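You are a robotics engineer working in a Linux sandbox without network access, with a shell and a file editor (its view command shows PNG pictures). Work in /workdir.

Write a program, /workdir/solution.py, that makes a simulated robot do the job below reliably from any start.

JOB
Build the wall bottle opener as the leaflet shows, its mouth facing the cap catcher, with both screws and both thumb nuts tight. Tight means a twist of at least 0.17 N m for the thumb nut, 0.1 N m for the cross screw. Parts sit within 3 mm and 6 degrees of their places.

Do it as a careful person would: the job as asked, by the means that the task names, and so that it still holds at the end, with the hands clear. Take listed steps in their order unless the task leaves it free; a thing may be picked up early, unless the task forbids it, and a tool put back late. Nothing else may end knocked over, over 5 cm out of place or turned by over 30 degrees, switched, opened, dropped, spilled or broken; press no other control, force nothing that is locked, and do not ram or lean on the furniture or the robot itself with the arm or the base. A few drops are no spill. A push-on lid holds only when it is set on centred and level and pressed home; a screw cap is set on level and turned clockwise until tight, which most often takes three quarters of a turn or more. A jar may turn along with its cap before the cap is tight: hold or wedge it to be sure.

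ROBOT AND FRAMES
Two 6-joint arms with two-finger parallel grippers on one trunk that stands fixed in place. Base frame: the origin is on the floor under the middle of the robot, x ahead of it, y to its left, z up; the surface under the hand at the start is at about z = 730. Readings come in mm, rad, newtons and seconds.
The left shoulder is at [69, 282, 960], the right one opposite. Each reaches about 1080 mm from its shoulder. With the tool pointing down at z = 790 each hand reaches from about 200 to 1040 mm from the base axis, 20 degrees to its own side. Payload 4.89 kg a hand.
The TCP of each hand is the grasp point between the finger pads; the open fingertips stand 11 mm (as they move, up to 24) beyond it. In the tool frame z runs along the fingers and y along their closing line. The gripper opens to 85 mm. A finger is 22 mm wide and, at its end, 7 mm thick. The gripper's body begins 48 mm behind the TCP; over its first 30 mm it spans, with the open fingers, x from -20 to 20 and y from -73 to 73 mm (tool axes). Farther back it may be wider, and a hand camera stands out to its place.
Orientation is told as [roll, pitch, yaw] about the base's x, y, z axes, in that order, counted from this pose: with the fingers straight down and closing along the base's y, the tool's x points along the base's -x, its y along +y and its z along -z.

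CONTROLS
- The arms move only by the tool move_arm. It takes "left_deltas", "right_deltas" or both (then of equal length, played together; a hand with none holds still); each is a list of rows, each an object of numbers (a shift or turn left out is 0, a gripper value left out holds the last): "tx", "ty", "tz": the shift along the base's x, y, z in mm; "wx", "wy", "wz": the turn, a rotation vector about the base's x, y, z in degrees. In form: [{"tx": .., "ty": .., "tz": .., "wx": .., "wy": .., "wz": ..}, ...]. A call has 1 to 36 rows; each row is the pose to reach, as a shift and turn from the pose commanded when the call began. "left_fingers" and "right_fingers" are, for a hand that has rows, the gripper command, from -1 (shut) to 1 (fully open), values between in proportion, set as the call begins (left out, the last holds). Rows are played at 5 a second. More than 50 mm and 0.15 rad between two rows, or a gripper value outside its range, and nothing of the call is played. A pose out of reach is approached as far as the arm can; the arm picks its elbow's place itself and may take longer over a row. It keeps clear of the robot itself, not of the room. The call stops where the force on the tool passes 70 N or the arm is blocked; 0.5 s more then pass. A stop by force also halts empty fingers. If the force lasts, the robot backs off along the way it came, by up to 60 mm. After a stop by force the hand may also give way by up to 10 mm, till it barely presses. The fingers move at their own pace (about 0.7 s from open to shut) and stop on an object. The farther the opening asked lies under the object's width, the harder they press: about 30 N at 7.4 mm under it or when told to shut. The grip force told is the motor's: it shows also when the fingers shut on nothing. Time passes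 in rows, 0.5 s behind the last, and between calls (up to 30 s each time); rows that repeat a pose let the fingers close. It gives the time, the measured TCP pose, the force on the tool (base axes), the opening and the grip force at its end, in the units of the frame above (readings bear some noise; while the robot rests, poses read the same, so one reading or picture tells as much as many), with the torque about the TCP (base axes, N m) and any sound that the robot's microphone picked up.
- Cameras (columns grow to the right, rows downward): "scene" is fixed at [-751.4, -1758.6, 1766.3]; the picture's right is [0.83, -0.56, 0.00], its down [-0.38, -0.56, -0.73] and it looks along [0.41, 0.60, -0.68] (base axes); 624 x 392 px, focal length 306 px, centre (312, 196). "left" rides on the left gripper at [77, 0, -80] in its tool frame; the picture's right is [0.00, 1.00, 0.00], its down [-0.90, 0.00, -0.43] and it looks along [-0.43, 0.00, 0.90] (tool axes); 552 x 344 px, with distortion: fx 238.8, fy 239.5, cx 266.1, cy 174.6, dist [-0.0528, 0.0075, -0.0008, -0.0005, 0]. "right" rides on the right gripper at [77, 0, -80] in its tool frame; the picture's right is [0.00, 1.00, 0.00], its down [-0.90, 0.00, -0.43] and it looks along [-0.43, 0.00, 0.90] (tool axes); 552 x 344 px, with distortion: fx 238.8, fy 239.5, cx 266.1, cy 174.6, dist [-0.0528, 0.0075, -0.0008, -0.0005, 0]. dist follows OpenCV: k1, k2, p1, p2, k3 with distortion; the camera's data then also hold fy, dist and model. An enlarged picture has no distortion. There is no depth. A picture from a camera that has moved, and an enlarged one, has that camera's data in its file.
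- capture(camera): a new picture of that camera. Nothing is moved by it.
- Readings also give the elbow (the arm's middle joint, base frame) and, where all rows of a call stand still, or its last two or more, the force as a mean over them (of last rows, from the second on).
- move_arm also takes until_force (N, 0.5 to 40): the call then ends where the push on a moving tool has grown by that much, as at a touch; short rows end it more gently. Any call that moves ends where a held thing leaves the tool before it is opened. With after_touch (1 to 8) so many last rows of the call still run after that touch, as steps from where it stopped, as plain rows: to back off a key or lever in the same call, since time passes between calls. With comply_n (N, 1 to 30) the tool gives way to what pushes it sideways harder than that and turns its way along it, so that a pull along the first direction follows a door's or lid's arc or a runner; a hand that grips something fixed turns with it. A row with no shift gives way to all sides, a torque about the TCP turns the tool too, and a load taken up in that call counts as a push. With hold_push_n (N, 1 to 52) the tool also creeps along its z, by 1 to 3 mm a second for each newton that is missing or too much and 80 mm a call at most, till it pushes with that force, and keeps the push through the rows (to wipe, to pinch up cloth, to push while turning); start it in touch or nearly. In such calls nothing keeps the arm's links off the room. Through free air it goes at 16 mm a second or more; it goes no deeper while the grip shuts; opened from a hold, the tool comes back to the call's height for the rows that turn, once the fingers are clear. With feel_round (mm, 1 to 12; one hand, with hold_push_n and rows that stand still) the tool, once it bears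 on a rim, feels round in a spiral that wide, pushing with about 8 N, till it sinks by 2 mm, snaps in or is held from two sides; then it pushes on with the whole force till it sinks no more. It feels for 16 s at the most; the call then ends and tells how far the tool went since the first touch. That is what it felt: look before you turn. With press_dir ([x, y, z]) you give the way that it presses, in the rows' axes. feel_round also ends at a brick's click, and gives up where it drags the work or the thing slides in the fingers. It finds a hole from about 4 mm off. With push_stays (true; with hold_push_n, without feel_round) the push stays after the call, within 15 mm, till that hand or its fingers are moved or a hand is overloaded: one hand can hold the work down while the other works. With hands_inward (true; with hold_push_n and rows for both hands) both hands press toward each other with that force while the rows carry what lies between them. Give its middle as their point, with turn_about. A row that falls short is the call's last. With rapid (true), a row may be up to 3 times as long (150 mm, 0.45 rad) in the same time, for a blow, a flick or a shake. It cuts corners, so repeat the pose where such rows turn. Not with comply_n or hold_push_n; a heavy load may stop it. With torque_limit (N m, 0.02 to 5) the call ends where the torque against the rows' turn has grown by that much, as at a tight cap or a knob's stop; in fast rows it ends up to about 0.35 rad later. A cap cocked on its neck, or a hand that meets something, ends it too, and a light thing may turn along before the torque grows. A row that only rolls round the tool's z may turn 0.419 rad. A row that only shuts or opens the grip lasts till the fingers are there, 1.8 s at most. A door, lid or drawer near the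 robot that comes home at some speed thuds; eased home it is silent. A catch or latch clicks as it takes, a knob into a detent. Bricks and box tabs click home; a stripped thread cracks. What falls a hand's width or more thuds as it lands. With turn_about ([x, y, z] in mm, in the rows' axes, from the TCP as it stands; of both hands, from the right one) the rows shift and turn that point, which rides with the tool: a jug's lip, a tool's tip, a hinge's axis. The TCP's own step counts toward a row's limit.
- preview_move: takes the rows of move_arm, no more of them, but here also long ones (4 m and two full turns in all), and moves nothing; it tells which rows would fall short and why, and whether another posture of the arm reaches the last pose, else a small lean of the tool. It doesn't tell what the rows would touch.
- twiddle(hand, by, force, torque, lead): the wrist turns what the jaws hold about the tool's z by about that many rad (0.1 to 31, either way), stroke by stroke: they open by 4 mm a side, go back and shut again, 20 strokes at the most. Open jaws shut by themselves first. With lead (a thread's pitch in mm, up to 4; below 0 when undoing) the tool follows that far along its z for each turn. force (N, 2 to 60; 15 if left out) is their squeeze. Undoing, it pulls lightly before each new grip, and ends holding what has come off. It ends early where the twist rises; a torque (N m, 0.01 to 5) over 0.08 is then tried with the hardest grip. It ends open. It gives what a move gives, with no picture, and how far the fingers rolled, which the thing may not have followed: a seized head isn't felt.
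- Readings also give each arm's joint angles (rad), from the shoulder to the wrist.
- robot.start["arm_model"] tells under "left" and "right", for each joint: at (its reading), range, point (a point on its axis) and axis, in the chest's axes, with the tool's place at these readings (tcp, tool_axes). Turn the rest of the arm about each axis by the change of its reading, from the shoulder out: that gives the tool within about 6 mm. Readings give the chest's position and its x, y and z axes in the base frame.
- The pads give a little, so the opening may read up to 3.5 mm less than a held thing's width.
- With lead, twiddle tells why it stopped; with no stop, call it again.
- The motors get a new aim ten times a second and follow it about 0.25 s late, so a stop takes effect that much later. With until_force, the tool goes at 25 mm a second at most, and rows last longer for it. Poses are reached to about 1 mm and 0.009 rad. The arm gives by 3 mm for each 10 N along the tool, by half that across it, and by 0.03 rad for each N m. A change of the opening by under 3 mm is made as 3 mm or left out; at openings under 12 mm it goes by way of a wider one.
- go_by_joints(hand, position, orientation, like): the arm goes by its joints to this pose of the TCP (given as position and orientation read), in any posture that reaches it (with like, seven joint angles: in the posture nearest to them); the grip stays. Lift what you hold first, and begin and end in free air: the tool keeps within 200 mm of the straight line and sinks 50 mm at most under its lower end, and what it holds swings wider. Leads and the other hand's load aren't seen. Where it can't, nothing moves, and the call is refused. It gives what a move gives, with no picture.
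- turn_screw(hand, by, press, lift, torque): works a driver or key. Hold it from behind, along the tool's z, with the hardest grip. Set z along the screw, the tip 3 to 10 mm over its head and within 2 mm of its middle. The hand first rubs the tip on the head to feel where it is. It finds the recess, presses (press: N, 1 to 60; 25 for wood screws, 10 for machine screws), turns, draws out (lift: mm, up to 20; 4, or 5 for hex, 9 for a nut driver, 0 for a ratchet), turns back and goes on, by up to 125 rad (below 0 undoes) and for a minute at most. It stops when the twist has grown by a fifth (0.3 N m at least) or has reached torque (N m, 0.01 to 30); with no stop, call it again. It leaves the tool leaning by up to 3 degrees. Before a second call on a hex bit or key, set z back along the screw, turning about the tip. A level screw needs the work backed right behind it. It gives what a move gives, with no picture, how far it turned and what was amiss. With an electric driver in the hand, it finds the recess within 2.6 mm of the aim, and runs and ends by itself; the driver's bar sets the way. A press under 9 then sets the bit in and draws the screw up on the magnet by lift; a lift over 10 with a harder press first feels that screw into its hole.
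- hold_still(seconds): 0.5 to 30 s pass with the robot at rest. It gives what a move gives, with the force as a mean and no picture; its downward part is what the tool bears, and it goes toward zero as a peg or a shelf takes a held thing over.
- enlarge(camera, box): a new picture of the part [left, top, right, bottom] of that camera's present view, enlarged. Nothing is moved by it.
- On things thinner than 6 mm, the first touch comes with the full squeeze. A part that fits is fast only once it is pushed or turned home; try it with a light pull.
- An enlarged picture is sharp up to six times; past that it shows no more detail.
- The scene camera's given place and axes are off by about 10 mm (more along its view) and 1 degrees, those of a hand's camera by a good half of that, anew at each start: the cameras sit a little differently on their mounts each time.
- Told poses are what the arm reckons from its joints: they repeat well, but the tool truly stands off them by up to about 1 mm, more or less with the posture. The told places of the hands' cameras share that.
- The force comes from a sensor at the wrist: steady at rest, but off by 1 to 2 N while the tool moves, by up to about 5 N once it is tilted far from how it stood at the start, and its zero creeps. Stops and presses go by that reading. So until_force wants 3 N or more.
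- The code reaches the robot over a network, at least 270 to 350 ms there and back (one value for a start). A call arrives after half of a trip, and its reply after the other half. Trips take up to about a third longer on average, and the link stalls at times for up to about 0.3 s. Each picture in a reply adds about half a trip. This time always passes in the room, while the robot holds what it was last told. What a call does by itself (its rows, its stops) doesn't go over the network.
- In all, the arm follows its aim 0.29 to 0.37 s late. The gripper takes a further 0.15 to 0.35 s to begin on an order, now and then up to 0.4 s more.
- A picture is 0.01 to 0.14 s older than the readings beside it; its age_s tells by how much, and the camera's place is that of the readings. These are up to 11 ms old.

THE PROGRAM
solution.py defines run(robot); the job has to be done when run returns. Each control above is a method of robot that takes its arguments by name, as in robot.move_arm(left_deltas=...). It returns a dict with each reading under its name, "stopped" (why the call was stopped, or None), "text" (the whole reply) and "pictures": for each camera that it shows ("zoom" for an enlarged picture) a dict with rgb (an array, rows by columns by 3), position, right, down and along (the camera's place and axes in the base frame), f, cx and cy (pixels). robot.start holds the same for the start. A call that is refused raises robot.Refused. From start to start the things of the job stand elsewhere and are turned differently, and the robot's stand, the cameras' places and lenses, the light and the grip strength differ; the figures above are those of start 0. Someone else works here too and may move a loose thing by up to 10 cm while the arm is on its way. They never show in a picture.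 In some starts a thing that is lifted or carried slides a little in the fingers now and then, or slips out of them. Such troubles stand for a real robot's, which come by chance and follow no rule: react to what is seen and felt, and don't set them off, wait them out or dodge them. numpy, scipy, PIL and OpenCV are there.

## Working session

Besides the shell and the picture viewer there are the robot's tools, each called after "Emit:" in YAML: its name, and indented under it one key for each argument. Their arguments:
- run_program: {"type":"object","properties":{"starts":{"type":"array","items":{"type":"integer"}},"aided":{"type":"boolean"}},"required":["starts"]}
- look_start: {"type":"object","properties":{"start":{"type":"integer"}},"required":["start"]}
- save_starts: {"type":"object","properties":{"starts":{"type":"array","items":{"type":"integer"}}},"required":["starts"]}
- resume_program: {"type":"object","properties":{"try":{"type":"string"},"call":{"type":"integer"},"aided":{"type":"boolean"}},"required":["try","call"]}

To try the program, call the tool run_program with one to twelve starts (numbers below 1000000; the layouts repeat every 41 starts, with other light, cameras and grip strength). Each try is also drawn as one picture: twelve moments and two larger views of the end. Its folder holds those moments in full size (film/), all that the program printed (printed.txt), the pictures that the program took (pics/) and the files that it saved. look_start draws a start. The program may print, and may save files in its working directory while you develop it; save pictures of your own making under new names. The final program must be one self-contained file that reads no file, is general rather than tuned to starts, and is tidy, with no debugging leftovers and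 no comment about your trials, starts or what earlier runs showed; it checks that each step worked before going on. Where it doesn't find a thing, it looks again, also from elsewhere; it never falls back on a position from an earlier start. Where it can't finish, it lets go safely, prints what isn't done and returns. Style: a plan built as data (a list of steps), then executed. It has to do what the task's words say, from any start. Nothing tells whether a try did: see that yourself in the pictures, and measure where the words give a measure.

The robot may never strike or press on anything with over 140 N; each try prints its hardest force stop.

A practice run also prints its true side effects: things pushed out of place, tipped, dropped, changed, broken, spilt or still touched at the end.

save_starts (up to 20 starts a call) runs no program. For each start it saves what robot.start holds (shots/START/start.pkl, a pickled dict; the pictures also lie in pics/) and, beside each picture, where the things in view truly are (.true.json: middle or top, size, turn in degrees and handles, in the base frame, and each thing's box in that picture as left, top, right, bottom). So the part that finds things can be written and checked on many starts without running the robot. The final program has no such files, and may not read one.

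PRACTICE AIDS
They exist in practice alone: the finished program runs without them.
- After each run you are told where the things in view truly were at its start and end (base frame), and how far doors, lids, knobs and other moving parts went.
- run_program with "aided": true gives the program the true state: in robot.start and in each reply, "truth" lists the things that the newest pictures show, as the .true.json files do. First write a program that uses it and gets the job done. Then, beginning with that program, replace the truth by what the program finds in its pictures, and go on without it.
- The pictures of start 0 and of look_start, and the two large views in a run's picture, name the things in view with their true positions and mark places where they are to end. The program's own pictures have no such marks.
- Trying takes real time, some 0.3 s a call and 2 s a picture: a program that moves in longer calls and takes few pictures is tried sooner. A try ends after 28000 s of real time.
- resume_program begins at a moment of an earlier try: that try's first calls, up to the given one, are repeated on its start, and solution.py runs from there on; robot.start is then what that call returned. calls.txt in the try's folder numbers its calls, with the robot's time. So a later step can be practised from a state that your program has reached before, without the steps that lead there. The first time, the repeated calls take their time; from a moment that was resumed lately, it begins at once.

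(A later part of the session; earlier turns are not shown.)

View /workdir/pics/a.png

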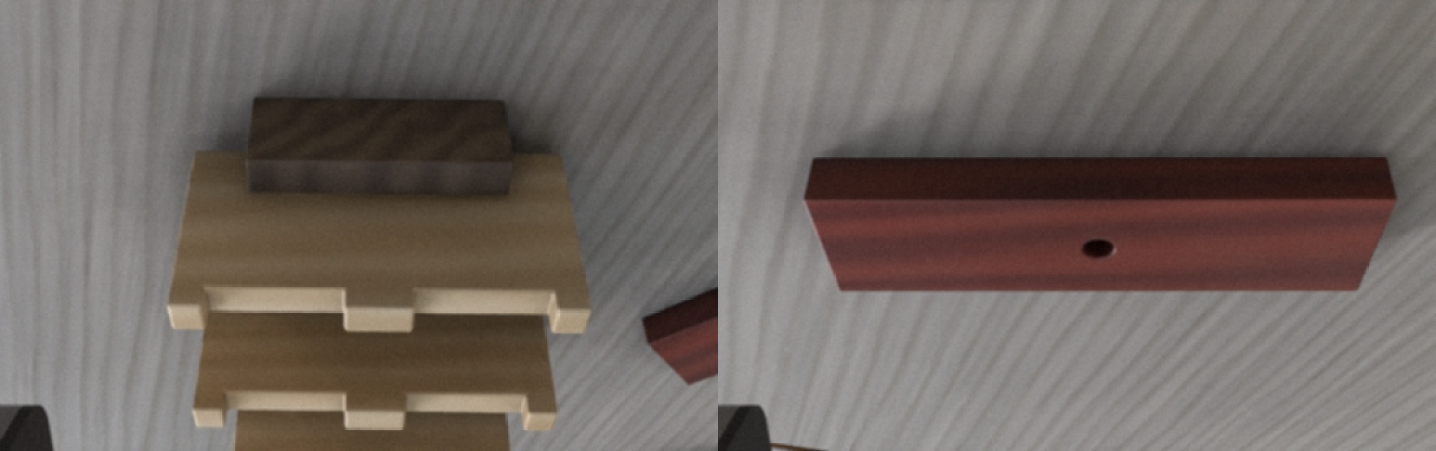

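```bash
cd /workdir && ls -la . src dev runs && wc -l src/*.py dev/*.py
```

```text
.:
total 100
drwxr-xr-x  9 agent agent  4096 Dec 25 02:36 .
drwxr-xr-x 22 root  root   4096 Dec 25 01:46 ..
drwxr-xr-x  2 agent agent  4096 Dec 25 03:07 __pycache__
drwxr-xr-x  2 agent agent  4096 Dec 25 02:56 dev
drwxr-xr-x  2 agent agent  4096 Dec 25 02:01 pics
drwxr-xr-x 28 agent agent  4096 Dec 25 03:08 runs
drwxr-xr-x 46 agent agent  4096 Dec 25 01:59 shots
-rw-r--r--  1 agent agent 60794 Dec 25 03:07 solution.py
drwxr-xr-x  2 agent agent  4096 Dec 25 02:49 src
drwxr-xr-x  3 agent agent  4096 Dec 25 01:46 start0

dev:
total 144
drwxr-xr-x 2 agent agent  4096 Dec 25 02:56 .
drwxr-xr-x 9 agent agent  4096 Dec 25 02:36 ..
-rw-r--r-- 1 agent agent  2068 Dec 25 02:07 base.py
-rwxr-xr-x 1 agent agent   108 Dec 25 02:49 build.sh
-rw-r--r-- 1 agent agent  2418 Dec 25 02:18 cal1.py
-rw-r--r-- 1 agent agent  2083 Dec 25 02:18 cal2.py
-rw-r--r-- 1 agent agent  2763 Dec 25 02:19 cal3.py
-rw-r--r-- 1 agent agent  2859 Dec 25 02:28 cal8.pkl
-rw-r--r-- 1 agent agent   324 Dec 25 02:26 cl.py
-rw-r--r-- 1 agent agent  1684 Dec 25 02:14 collect1.py
-rw-r--r-- 1 agent agent  2861 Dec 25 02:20 collect2.py
-rw-r--r-- 1 agent agent  1529 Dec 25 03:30 common.py
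-rw-r--r-- 1 agent agent  4254 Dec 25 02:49 devtools.py
-rw-r--r-- 1 agent agent  1932 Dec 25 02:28 dims.py
-rw-r--r-- 1 agent agent  1094 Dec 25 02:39 exp1.py
-rw-r--r-- 1 agent agent   756 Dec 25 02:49 exp2.py
-rw-r--r-- 1 agent agent   670 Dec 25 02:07 kin.py
-rw-r--r-- 1 agent agent  7515 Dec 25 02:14 lib0.py
-rw-r--r-- 1 agent agent   472 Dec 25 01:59 mont.py
-rw-r--r-- 1 agent agent   582 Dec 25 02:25 mos.py
-rw-r--r-- 1 agent agent   968 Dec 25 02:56 ov.py
-rw-r--r-- 1 agent agent  1657 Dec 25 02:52 planall.py
-rw-r--r-- 1 agent agent   962 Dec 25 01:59 stats.py
-rw-r--r-- 1 agent agent   576 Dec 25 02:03 tile.py
-rw-r--r-- 1 agent agent 37677 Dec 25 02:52 truth9.pkl

runs:
total 112
drwxr-xr-x 28 agent agent 4096 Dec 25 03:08 .
drwxr-xr-x  9 agent agent 4096 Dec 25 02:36 ..
drwxr-xr-x  3 agent agent 4096 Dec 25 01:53 002_start1
drwxr-xr-x  4 agent agent 4096 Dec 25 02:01 005_start0
drwxr-xr-x  4 agent agent 4096 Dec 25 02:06 006_start0
drwxr-xr-x  4 agent agent 4096 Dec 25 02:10 007_start0
drwxr-xr-x  4 agent agent 4096 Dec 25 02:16 008_start0
drwxr-xr-x  4 agent agent 4096 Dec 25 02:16 008_start12
drwxr-xr-x  4 agent agent 4096 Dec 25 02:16 008_start24
drwxr-xr-x  4 agent agent 4096 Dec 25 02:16 008_start5
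drwxr-xr-x  4 agent agent 4096 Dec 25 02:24 009_start14
drwxr-xr-x  4 agent agent 4096 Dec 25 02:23 009_start17
drwxr-xr-x  4 agent agent 4096 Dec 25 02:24 009_start18
drwxr-xr-x  4 agent agent 4096 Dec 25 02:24 009_start2
drwxr-xr-x  4 agent agent 4096 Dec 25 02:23 009_start20
drwxr-xr-x  4 agent agent 4096 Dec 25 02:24 009_start26
drwxr-xr-x  4 agent agent 4096 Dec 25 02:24 009_start28
drwxr-xr-x  4 agent agent 4096 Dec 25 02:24 009_start33
drwxr-xr-x  4 agent agent 4096 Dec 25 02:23 009_start34
drwxr-xr-x  4 agent agent 4096 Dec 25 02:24 009_start37
drwxr-xr-x  4 agent agent 4096 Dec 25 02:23 009_start38
drwxr-xr-x  4 agent agent 4096 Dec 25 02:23 009_start9
drwxr-xr-x  4 agent agent 4096 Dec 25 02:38 010_start0
drwxr-xr-x  4 agent agent 4096 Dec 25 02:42 011_start0
drwxr-xr-x  4 agent agent 4096 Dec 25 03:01 012_start0
drwxr-xr-x  4 agent agent 4096 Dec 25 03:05 013_start0
drwxr-xr-x  4 agent agent 4096 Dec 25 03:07 014_start0
drwxr-xr-x  4 agent agent 4096 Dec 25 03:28 015_start0

src:
total 72
drwxr-xr-x 2 agent agent  4096 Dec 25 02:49 .
drwxr-xr-x 9 agent agent  4096 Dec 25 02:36 ..
-rw-r--r-- 1 agent agent  2445 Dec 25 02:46 a_core.py
-rw-r--r-- 1 agent agent  7671 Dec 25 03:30 b_arm.py
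-rw-r--r-- 1 agent agent 12198 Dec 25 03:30 c_view.py
-rw-r--r-- 1 agent agent  9344 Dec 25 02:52 d_parts.py
-rw-r--r-- 1 agent agent  6947 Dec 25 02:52 e_plan.py
-rw-r--r-- 1 agent agent 14341 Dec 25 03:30 g_bench.py
-rw-r--r-- 1 agent agent  2919 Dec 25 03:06 h_jobs.py
   98 src/a_core.py
  151 src/b_arm.py
  247 src/c_view.py
  181 src/d_parts.py
  139 src/e_plan.py
  273 src/g_bench.py
   64 src/h_jobs.py
   39 dev/base.py
   42 dev/cal1.py
   42 dev/cal2.py
   38 dev/cal3.py
    8 dev/cl.py
   36 dev/collect1.py
   55 dev/collect2.py
   26 dev/common.py
   80 dev/devtools.py
   27 dev/dims.py
   21 dev/exp1.py
   24 dev/exp2.py
   14 dev/kin.py
  194 dev/lib0.py
   10 dev/mont.py
   11 dev/mos.py
   16 dev/ov.py
   26 dev/planall.py
   15 dev/stats.py
   13 dev/tile.py
 1890 total
```

```bash
cd /workdir && cat src/a_core.py src/b_arm.py
```

```text
"""Builds the wall bottle opener: opener, screws, catcher panels, slats and thumb nuts, in the leaflet's order."""
import itertools
from dataclasses import dataclass, field

import cv2
import numpy as np
from scipy import ndimage
from scipy.optimize import least_squares
from scipy.spatial.transform import Rotation

# ---------------------------------------------------------------------------------------------------------------------
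# Poses (4 x 4 matrices, mm and degrees)
# ---------------------------------------------------------------------------------------------------------------------

TABLE = 730.0
X, Y, Z = np.eye(3)
TOOL_DOWN = np.diag([-1.0, 1.0, -1.0])


class Setback(Exception):
    """An attempt did not work out; the step may be tried again."""


def vec(*values):
    return np.array(values, float)


def unit(v):
    return v / np.maximum(np.linalg.norm(v, axis=-1, keepdims=True), 1e-12)


def dot(a, b):
    return (a * b).sum(-1)


def wrap(angle, period=360.0):
    return (angle + period / 2) % period - period / 2


def along(heading):
    return vec(np.cos(np.radians(heading)), np.sin(np.radians(heading)), 0)


def heading_of(v):
    return np.degrees(np.arctan2(v[1], v[0]))


def angle_between(a, b):
    return np.degrees(np.arccos(np.clip(unit(a) @ unit(b), -1, 1)))


def turn(rotvec):
    return Rotation.from_rotvec(rotvec, degrees=True).as_matrix()


def rotvec_of(R):
    return Rotation.from_matrix(R).as_rotvec(degrees=True)


def swing(a, b):
    """The least rotation that takes direction a to direction b."""
    return turn(unit(np.cross(a, b)) * angle_between(a, b))


def pose(p=(0, 0, 0), R=np.eye(3)):
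    T = np.eye(4)
    T[:3, :3], T[:3, 3] = R, p
    return T


def flat(x, y, z, yaw=0.0):
    return pose((x, y, z), turn(Z * yaw))


def inv(T):
    return pose(-T[:3, :3].T @ T[:3, 3], T[:3, :3].T)


def apply(T, points):
    return np.asarray(points, float) @ T[:3, :3].T + T[:3, 3]


def shifted(T, shift):
    return pose(T[:3, 3] + shift, T[:3, :3])


def yaw_of(T):
    return heading_of(T[:3, 0])


def tool_axes(yaw=0.0, lean=0.0, toward=0.0):
    """Fingers down and turned by yaw, then leaned so that they point toward a heading."""
    return turn(-lean * along(toward + 90)) @ turn(Z * yaw) @ TOOL_DOWN


def gap(A, B):
    """The distance and the angle between two poses."""
    return np.linalg.norm(A[:3, 3] - B[:3, 3]), np.linalg.norm(rotvec_of(A[:3, :3] @ B[:3, :3].T))


# ---------------------------------------------------------------------------------------------------------------------
# Arms
# ---------------------------------------------------------------------------------------------------------------------

UPPER_ARM, FOREARM, WRIST_SIDE, WRIST_LINK, WRIST_TO_TCP = 425.0, 392.0, 134.0, 100.0, 242.0
MAX_OPENING = 85.0
CAMERA_MOUNT = pose((77, 0, -80), np.column_stack([Y, unit(vec(-0.9027, 0, -0.4303)), unit(vec(-0.4303, 0, 0.9027))]))


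def fingertip(opening):
    """How far the fingertips stand beyond the TCP."""
    return np.interp(opening, [0, 12, 25, 42, 64, 85], [24.3, 24.2, 23.5, 21.6, 17.4, 11.0])


class Hand:
    """One arm with its gripper and camera."""

    def __init__(self, robot, side):
        self.robot, self.side = robot, side
        self.sign = 1 if side == "left" else -1
        self.base = np.array(robot.start["chest position"]) + robot.start["arm_model"][side]["point"][0]
        self.lens_error = np.eye(4)
        self.load = None
        self.read(robot.start)
        self.aim = self.pose

    def read(self, reply):
        self.reply = reply
        R = Rotation.from_euler("xyz", reply[self.side + "_orientation"]).as_matrix() @ TOOL_DOWN
        self.pose = pose(reply[self.side + "_position"], R)
        self.force = np.array(reply.get(self.side + "_mean force", reply[self.side + "_wrist_force"]))
        self.opening = reply[self.side + "_opening"]
        self.squeeze = reply[self.side + "_gripper_force"]
        return reply

    def wrist(self, T):
        """For tool poses: the wrist's middle, the way that the arm heads, and the link that leads to the wrist."""
        middle = T[..., :3, 3] - WRIST_TO_TCP * T[..., :3, 2]
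        x, y, _ = np.moveaxis(middle - self.base, -1, 0)
        heading = np.arctan2(y, x) + self.sign * np.arcsin(WRIST_SIDE / np.maximum(np.hypot(x, y), WRIST_SIDE))
        ahead = np.stack([np.cos(heading), np.sin(heading), 0 * heading], -1)
        return middle, ahead, unit(np.cross(T[..., :3, 2], np.cross(Z, ahead)))

    def roll(self, T):
        link = self.wrist(T)[2]
        return np.degrees(np.arctan2(-dot(T[..., :3, 1], link), -dot(T[..., :3, 0], link)))

    def heading(self, point):
        """The yaw at which the wrist is not rolled, with the fingers down at a point."""
        return heading_of(self.wrist(pose(point, TOOL_DOWN))[1])

    def reaches(self, T, spare=0.0):
        middle, ahead, link = self.wrist(T)
        forearm_end = middle - WRIST_LINK * link - self.base
        stretch = np.hypot(dot(forearm_end, ahead), forearm_end[..., 2])
        bend = np.degrees(np.arctan2(link[..., 2], dot(link, ahead)))
        return ((270 + spare < stretch) & (stretch < UPPER_ARM + FOREARM - 6 - spare) & (-60 < bend) & (bend < 100)
                & (np.abs(dot(T[..., :3, 2], np.cross(Z, ahead))) < 0.95) & (np.abs(self.roll(T)) < 170 - spare / 2))

    def between(self, A, B, step=45.0, angle_step=8.0):
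        """Poses from A to B on a straight line; the hand rolls the way that its wrist allows."""
        lean = rotvec_of(swing(A[:3, 2], B[:3, 2]))
        twist = rotvec_of((turn(lean) @ A[:3, :3]).T @ B[:3, :3])[2]
        shift = B[:3, 3] - A[:3, 3]
        untwisted = pose(B[:3, 3], turn(lean) @ A[:3, :3])
        roll = self.roll(A) + wrap(self.roll(untwisted) - self.roll(A))
        twist -= 360 * round((self.roll(B) - (roll - twist)) / 360)
        count = max(1, int(np.ceil(max(np.linalg.norm(shift) / step, np.hypot(np.linalg.norm(lean), twist) / angle_step))))
        return [pose(A[:3, 3] + s * shift, turn(s * lean) @ A[:3, :3] @ turn(Z * s * twist))
                for s in np.arange(1, count + 1) / count]

    def play(self, poses, opening=None, **options):
        """One call of move_arm through these poses."""
        rows = [dict(zip(("tx", "ty", "tz", "wx", "wy", "wz"),
                         map(float, np.r_[T[:3, 3] - self.aim[:3, 3], rotvec_of(T[:3, :3] @ self.aim[:3, :3].T)])))
                for T in poses]
        options[self.side + "_deltas"] = rows
        if opening is not None:
            options[self.side + "_fingers"] = float(np.clip(2 * opening / MAX_OPENING - 1, -1, 1))
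        reply = self.read(self.robot.move_arm(**options))
        DEV.call(self, options, reply)  # DEV
        distance, angle = gap(self.pose, poses[-1])
        self.aim = self.pose if reply["stopped"] or distance > 1.5 or angle > 1 else poses[-1]
        return reply

    def follow(self, path, opening=None):
        """Follows poses through free air, and checks that the hand got there."""
        while path:
            count = next((i for i, T in enumerate(path[:36]) if gap(T, self.aim)[1] > 160), 36)
            end = path[:count][-1]
            reply = self.play(path[:count], opening)
            if not reply["stopped"] and 1.5 < gap(self.pose, end)[0] < 15:
                reply = self.play(self.between(self.aim, end, 10))
            distance, angle = gap(self.pose, end)
            if reply["stopped"] or distance > 4 or angle > 3:
                raise Setback(f"the {self.side} hand fell short by {distance:.0f} mm ({reply['stopped']})")
            path, opening = path[count:], None

    def move(self, goal, opening=None, step=25.0):
        self.follow(self.between(self.aim, goal, step), opening)

    def settle(self, goal):
        """Moves to a pose close by, and aims off once if the hand misses it sideways."""
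        self.move(goal)
        miss = (goal[:3, 3] - self.pose[:3, 3]) * vec(1, 1, 0)
        if np.linalg.norm(miss) > 0.65:
            self.play([shifted(self.aim, 0.7 * miss)])

    def feel_round(self, width):
        """Feels for a hole right under the load."""
        reply = self.play([self.aim] * 3, hold_push_n=8, feel_round=width, press_dir=[0, 0, -1])
        DEV.log("  feel_round", self.force, reply["stopped"], reply["text"].replace("\n", " ")[:60], "...", reply["text"].replace("\n", " ")[-300:])  # DEV
        self.ease()

    def ease(self):
        """Gives way till nothing pushes on the hand."""
        for _ in range(3):
            self.aim = shifted(self.pose, -self.force * vec(0.15, 0.15, 0.3))
            if np.linalg.norm(self.force) < 3:
                break
            self.play([self.pose])

    def feel(self, shift, force=4.0, step=4.0):
        """Moves by a shift or till it touches something, and tells whether it did."""
        return bool(self.play(self.between(self.aim, shifted(self.aim, shift), step), until_force=force)["stopped"])

    def fingers(self, opening):
        self.play([self.aim], opening)

    def use(self, skill, **arguments):
        reply = self.read(getattr(self.robot, skill)(hand=self.side, **arguments))
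        self.aim = self.pose
        return reply

    def look(self, point=None, span=None):
        """An enlarged picture that shows a span of mm round a point, or all that the fingers leave free."""
        box = vec(106, 4, 426, 204)
        if point is not None:
            lens = self.robot.start["pictures"][self.side]
            size = vec(*lens["rgb"].shape[1::-1])
            p = apply(inv(self.pose @ CAMERA_MOUNT @ self.lens_error), point)
            half = size * np.clip(span * lens["f"] / p[2] / size[1], 1 / 6, 1) / 2
            middle = np.clip(lens["f"] * p[:2] / p[2] + (lens["cx"], lens["cy"]), half, size - half)
            box = np.r_[middle - half, middle + half]
        reply = self.robot.enlarge(camera=self.side, box=[int(v) for v in box])
        view = View(reply["pictures"]["zoom"], self.pose[:3, 3], self.lens_error, self.opening)
        self.pose = view.tool
        DEV.picture(self, reply)  # DEV
        return view
```

```bash
cd /workdir && cat src/c_view.py
```

```text
# ---------------------------------------------------------------------------------------------------------------------
# Pictures, and fitting known shapes to them
# ---------------------------------------------------------------------------------------------------------------------


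def block(x, y, z):
    """A box as its low and its high corner, from its three ranges."""
    return np.array([sorted(x), sorted(y), sorted(z)], float).T


def hidden(points, eye, boxes):
    """Which points lie behind or in one of the boxes, seen from the eye."""
    out = np.zeros(len(points), bool)
    ray = points - eye
    ray = np.where(np.abs(ray) < 1e-9, 1e-9, ray)
    for low, high in boxes:
        a, b = (low - eye) / ray, (high - eye) / ray
        enter, leave = np.minimum(a, b).max(1), np.maximum(a, b).min(1)
        out |= (enter < leave) & (enter < 1) & (leave > 0)
    return out


def finger_boxes(opening, margin=0.0):
    """The fingers and their links, in the tool frame."""
    tip, m = fingertip(opening), margin
    boxes = [block((-20 - m, 20 + m), (-45 - m, 45 + m), (-80, -48 + m))]
    for s in (-1, 1):
        inner = opening / 2 - m
        boxes += [block((-11 - m, 11 + m), (s * inner, s * (opening / 2 + 7.5 + m)), (tip - 38, tip + m)),
                  block((-8 - m, 8 + m), (s * inner, s * (opening / 2 + 14 + m)), (tip - 38, tip - 6 + m)),
                  block((-14 - m, 14 + m), (s * inner, s * (opening / 2 + 27 + m)), (-70, tip - 39 + m)),
                  block((-20 - m, 20 + m), (s * 0.3 * inner, s * (62 + 0.12 * opening + m)), (-80, tip - 56 + m))]
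    return boxes


class View:
    """An undistorted picture with its camera's place and what stands in front of it."""

    def __init__(self, picture, tcp, lens_error, opening):
        self.rgb = picture["rgb"].astype(np.float32)
        self.f, self.middle = picture["f"], vec(picture["cx"], picture["cy"])
        axes = np.column_stack([picture["right"], picture["down"], picture["along"]])
        self.tool = pose(tcp, Rotation.from_matrix(axes).as_matrix() @ CAMERA_MOUNT[:3, :3].T)
        self.frame = self.tool @ CAMERA_MOUNT @ lens_error
        self.fingers = (self.tool, finger_boxes(opening, 1.0))
        self.screens = []
        self.tone = cv2.GaussianBlur(self.rgb + 25, (0, 0), 0.8)

    @property
    def eye(self):
        return self.frame[:3, 3]

    def project(self, points):
        p = apply(inv(self.frame), points)
        return self.f * p[..., :2] / np.maximum(p[..., 2:], 1) + self.middle - 0.5

    def rays(self, pixels):
        xy = (np.asarray(pixels, float) + 0.5 - self.middle) / self.f
        return np.concatenate([xy, np.ones_like(xy[..., :1])], -1) @ self.frame[:3, :3].T

    def at_height(self, pixels, z):
        ray = self.rays(pixels)
        return self.eye + ray * (z - self.eye[2]) / ray[..., 2:]

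    def scale(self, point):
        """Pixels for each mm at a point."""
        return self.f / apply(inv(self.frame), point)[..., 2]

    def sees(self, points, border=3):
        uv = self.project(points)
        seen = np.all((uv > border) & (uv < vec(*self.rgb.shape[1::-1]) - 1 - border), axis=1)
        for T, boxes in [self.fingers] + self.screens:
            seen &= ~hidden(apply(inv(T), points), apply(inv(T), self.eye), boxes)
        return seen

    def sample(self, image, uv):
        uv = uv.astype(np.float32)
        return cv2.remap(image, uv[..., 0], uv[..., 1], cv2.INTER_LINEAR, borderMode=cv2.BORDER_REPLICATE)

    def steps(self, uv, normal, reach):
        """How strongly the colour changes along each normal, for offsets within the reach."""
        offsets = np.arange(-np.ceil(reach) - 1, np.ceil(reach) + 1.1, 0.5)
        line = uv[:, None] + normal[:, None] * offsets[None, :, None]
        tangent = normal[:, None, ::-1] * vec(1, -1)
        tones = sum(self.sample(self.tone, line + k * tangent) for k in (-1.5, 0, 1.5)) / 3
        change = (tones[:, 2:] - tones[:, :-2]) / ndimage.uniform_filter1d(tones, 25, axis=1, mode="nearest")[:, 1:-1]
        grey = change.mean(2, keepdims=True)
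        return offsets[1:-1], np.sqrt(grey[..., 0] ** 2 + 6 * ((change - grey) ** 2).mean(2))


class Shape:
    """The edges of a rigid thing, in its own frame, and the boxes that hide them."""

    def __init__(self, bevel=0.0):
        self.bevel = bevel
        self.rows = np.zeros((0, 4, 3))
        self.boxes = []

    def line(self, a, b, face_a=Z, face_b=Z, spacing=2.5, inset=1.0):
        a, b = vec(*a), vec(*b)
        length = np.linalg.norm(b - a)
        at = np.linspace(inset, length - inset, max(2, int(length / spacing)))
        self.rows = np.r_[self.rows, [[a + s * unit(b - a), unit(b - a), face_a, face_b] for s in at]]

    def ring(self, centre, radius, count=20, face=Z):
        spokes = [along(a) for a in np.arange(count) * 360 / count]
        self.rows = np.r_[self.rows, [[centre + radius * s, np.cross(Z, s), face, face] for s in spokes]]

    def rim(self, x, y, z):
        corners = [(x[0], y[0], z), (x[1], y[0], z), (x[1], y[1], z), (x[0], y[1], z)]
        for a, b in zip(corners, corners[1:] + corners[:1]):
            self.line(a, b)

    def solid(self, x, y, z, foot=True):
        """The twelve edges of a box, or the eight above its foot."""
        box = block(x, y, z)
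        self.boxes.append(box + [[0.2], [-0.2]])
        for axis, i, j in itertools.product(range(3), (0, 1), (0, 1)):
            u, v = (axis + 1) % 3, (axis + 2) % 3
            a, b = box.copy()
            a[u] = b[u] = box[i, u]
            a[v] = b[v] = box[j, v]
            if foot or b[2] > box[0, 2]:
                self.line(a, b, np.eye(3)[u] * (2 * i - 1), np.eye(3)[v] * (2 * j - 1))

    def edges(self, eye):
        """The points and directions of the edges that show from an eye."""
        points, tangents, face_a, face_b = self.rows.transpose(1, 0, 2)
        a, b = dot(unit(eye - points), face_a), dot(unit(eye - points), face_b)
        shows = (np.maximum(a, b) > 0.05) & ~hidden(points, eye, self.boxes)
        share = np.where(np.minimum(a, b) > 0, 0.5, (a > b) == (a + b > 0))[:, None]
        cut = self.bevel * (dot(face_a, face_b) < 0.5)[:, None] * (share * face_a + (1 - share) * face_b)
        return (points - cut)[shows], tangents[shows]


class Round:
    """The edges of a turned thing, from its outline: (radius, height) from the foot up. Rings are further circles, as
    (radius, height, the way their face looks)."""

    def __init__(self, outline, rings=(), spacing=1.0):
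        self.outline, self.spacing = np.array(outline, float), spacing
        slope = unit(np.diff(self.outline, axis=0))
        self.normals = slope[:, ::-1] * vec(1, -1)
        circles = [(*self.outline[i + 1], self.normals[i], self.normals[i + 1])
                   for i in range(len(slope) - 1) if slope[i] @ slope[i + 1] < 0.85]
        circles += [(r, z, vec(*face), vec(*face)) for r, z, face in rings]
        self.rows = np.array([[r * s + z * Z, np.cross(Z, s), a[0] * s + a[1] * Z, b[0] * s + b[1] * Z]
                              for r, z, a, b in circles
                              for s in map(along, np.linspace(0, 360, max(10, int(6 * r / spacing)), endpoint=False))])

    def edges(self, eye):
        points, tangents, face_a, face_b = self.rows.transpose(1, 0, 2)
        sight = unit(eye - points)
        shows = np.maximum(dot(sight, face_a), dot(sight, face_b)) > 0.05
        points, tangents = [points[shows]], [tangents[shows]]
        for a, b, (out, up) in zip(self.outline, self.outline[1:], self.normals):
            length = np.linalg.norm(b - a)
            cosine = (a[0] * out - (eye[2] - a[1]) * up) / max(out * np.hypot(*eye[:2]), 1e-9)
            if abs(cosine) < 1 and length > 1.5 * self.spacing:
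                for sign in (-1, 1):
                    spoke = along(heading_of(eye) + sign * np.degrees(np.arccos(cosine)))
                    ends = np.array([r * spoke + z * Z for r, z in (a, b)])
                    count = int(length / self.spacing * 1.5)
                    points.append(ends[0] + np.outer((np.arange(count) + 0.5) / count, ends[1] - ends[0]))
                    tangents.append(np.tile(unit(ends[1] - ends[0]), (count, 1)))
        points, tangents = np.concatenate(points), np.concatenate(tangents)
        path = points[:, None] + unit(eye - points)[:, None] * (self.spacing * np.arange(1, 25))[:, None]
        radius = np.interp(path[..., 2], *self.outline.T[::-1], left=0, right=0)
        shows = ~np.any(np.hypot(path[..., 0], path[..., 1]) < radius - 0.3, axis=1)
        return points[shows], tangents[shows]


def nudge(T, delta):
    return T @ pose(delta[:3], turn(delta[3:]))


def match_edges(view, shape, T, reach):
    """Finds the picture's edge across each edge point of the shape, within so many mm."""
    points, tangents = shape.edges(apply(inv(T), view.eye))
    seen = view.sees(apply(T, points))
    points, tangents = points[seen], tangents[seen]
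    if len(points) == 0:
        return points, np.zeros((0, 2)), np.zeros(0), np.zeros(0)
    uv = view.project(apply(T, points))
    normal = unit(view.project(apply(T, points + 0.2 * tangents)) - uv)[:, ::-1] * vec(1, -1)
    reach = max(reach * view.scale(apply(T, points.mean(0))), 2.0)
    offsets, step = view.steps(uv, normal, reach)
    peaks = (step[:, 1:-1] >= step[:, :-2]) & (step[:, 1:-1] > step[:, 2:])
    worth = np.sqrt(step[:, 1:-1]) * peaks * np.exp(-(offsets[1:-1] / reach) ** 2)
    best, row = worth.argmax(1) + 1, np.arange(len(uv))
    before, peak, after = step[row, best - 1], step[row, best], step[row, best + 1]
    offset = offsets[best] + 0.25 * (after - before) / np.maximum(2 * peak - before - after, 1e-6)
    weight = np.clip((peak - 0.012) / 0.05, 0, 1) * peaks[row, best - 1]
    return points, normal, (uv * normal).sum(1) + offset * (weight > 0), weight


@dataclass
class Fit:
    pose: np.ndarray
    support: float
    count: int


FLAT, LEVEL, FREE = (50, 50, 0, 0, 0, 50), (50, 50, 50, 0, 0, 50), (50,) * 6


def fit(views, shape, start, slack=FLAT, reaches=(5, 3, 2, 1, 0.7), about=None, lens_slack=(0,) * 6):
    """Moves a shape till its edges lie on the pictures' edges. Slack is the likely error of the start along and about
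    the axes of a frame, the shape's own if none is given; with lens_slack the camera's place on its hand is found too."""
    about = start if about is None else about
    inner = inv(about) @ start
    sigma = vec(*slack, *lens_slack)
    free = np.flatnonzero(sigma)
    frames = [view.frame for view in views]
    delta = np.zeros(12)

    def placed(d):
        return nudge(about, d[:6]) @ inner

    def misses(d, matches):
        out, T = [], placed(d)
        for view, frame, (points, normal, target, _) in zip(views, frames, matches):
            view.frame = nudge(frame, d[6:]) if any(lens_slack) else frame
            out.append((view.project(apply(T, points)) * normal).sum(1) - target)
        return np.concatenate(out)

    for reach in reaches:
        matches = [match_edges(view, shape, placed(delta), reach) for view in views]
        weight = np.concatenate([m[3] for m in matches])
        if len(weight) < 8:
            return Fit(start, 0.0, 0)
        pixel = np.concatenate([np.full(len(m[3]), view.scale(start[:3, 3])) for view, m in zip(views, matches)])
        slope = np.column_stack([misses(delta + 0.01 * np.eye(12)[i], matches) for i in free])
        miss = misses(delta, matches)
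        slope = (slope - miss[:, None]) / 0.01
        change = np.zeros(len(free))
        for width in (1.0, 0.6, 0.4, 0.3, 0.3):
            trust = weight / (1 + ((miss + slope @ change) / np.maximum(width * reach * pixel, 0.5)) ** 2) ** 2
            trust /= np.maximum(pixel / 3, 1) ** 2
            normal_matrix = slope.T @ (slope * trust[:, None]) + np.diag(sigma[free] ** -2.0)
            change = -np.linalg.solve(normal_matrix, slope.T @ (trust * miss) + delta[free] / sigma[free] ** 2)
        delta[free] += change
        miss = misses(delta, matches)
    agrees = np.abs(miss) < np.maximum(0.5 * reaches[-1] * pixel, 0.9)
    return Fit(placed(delta), float(np.mean(agrees * np.minimum(2 * weight, 1))), len(miss))
```

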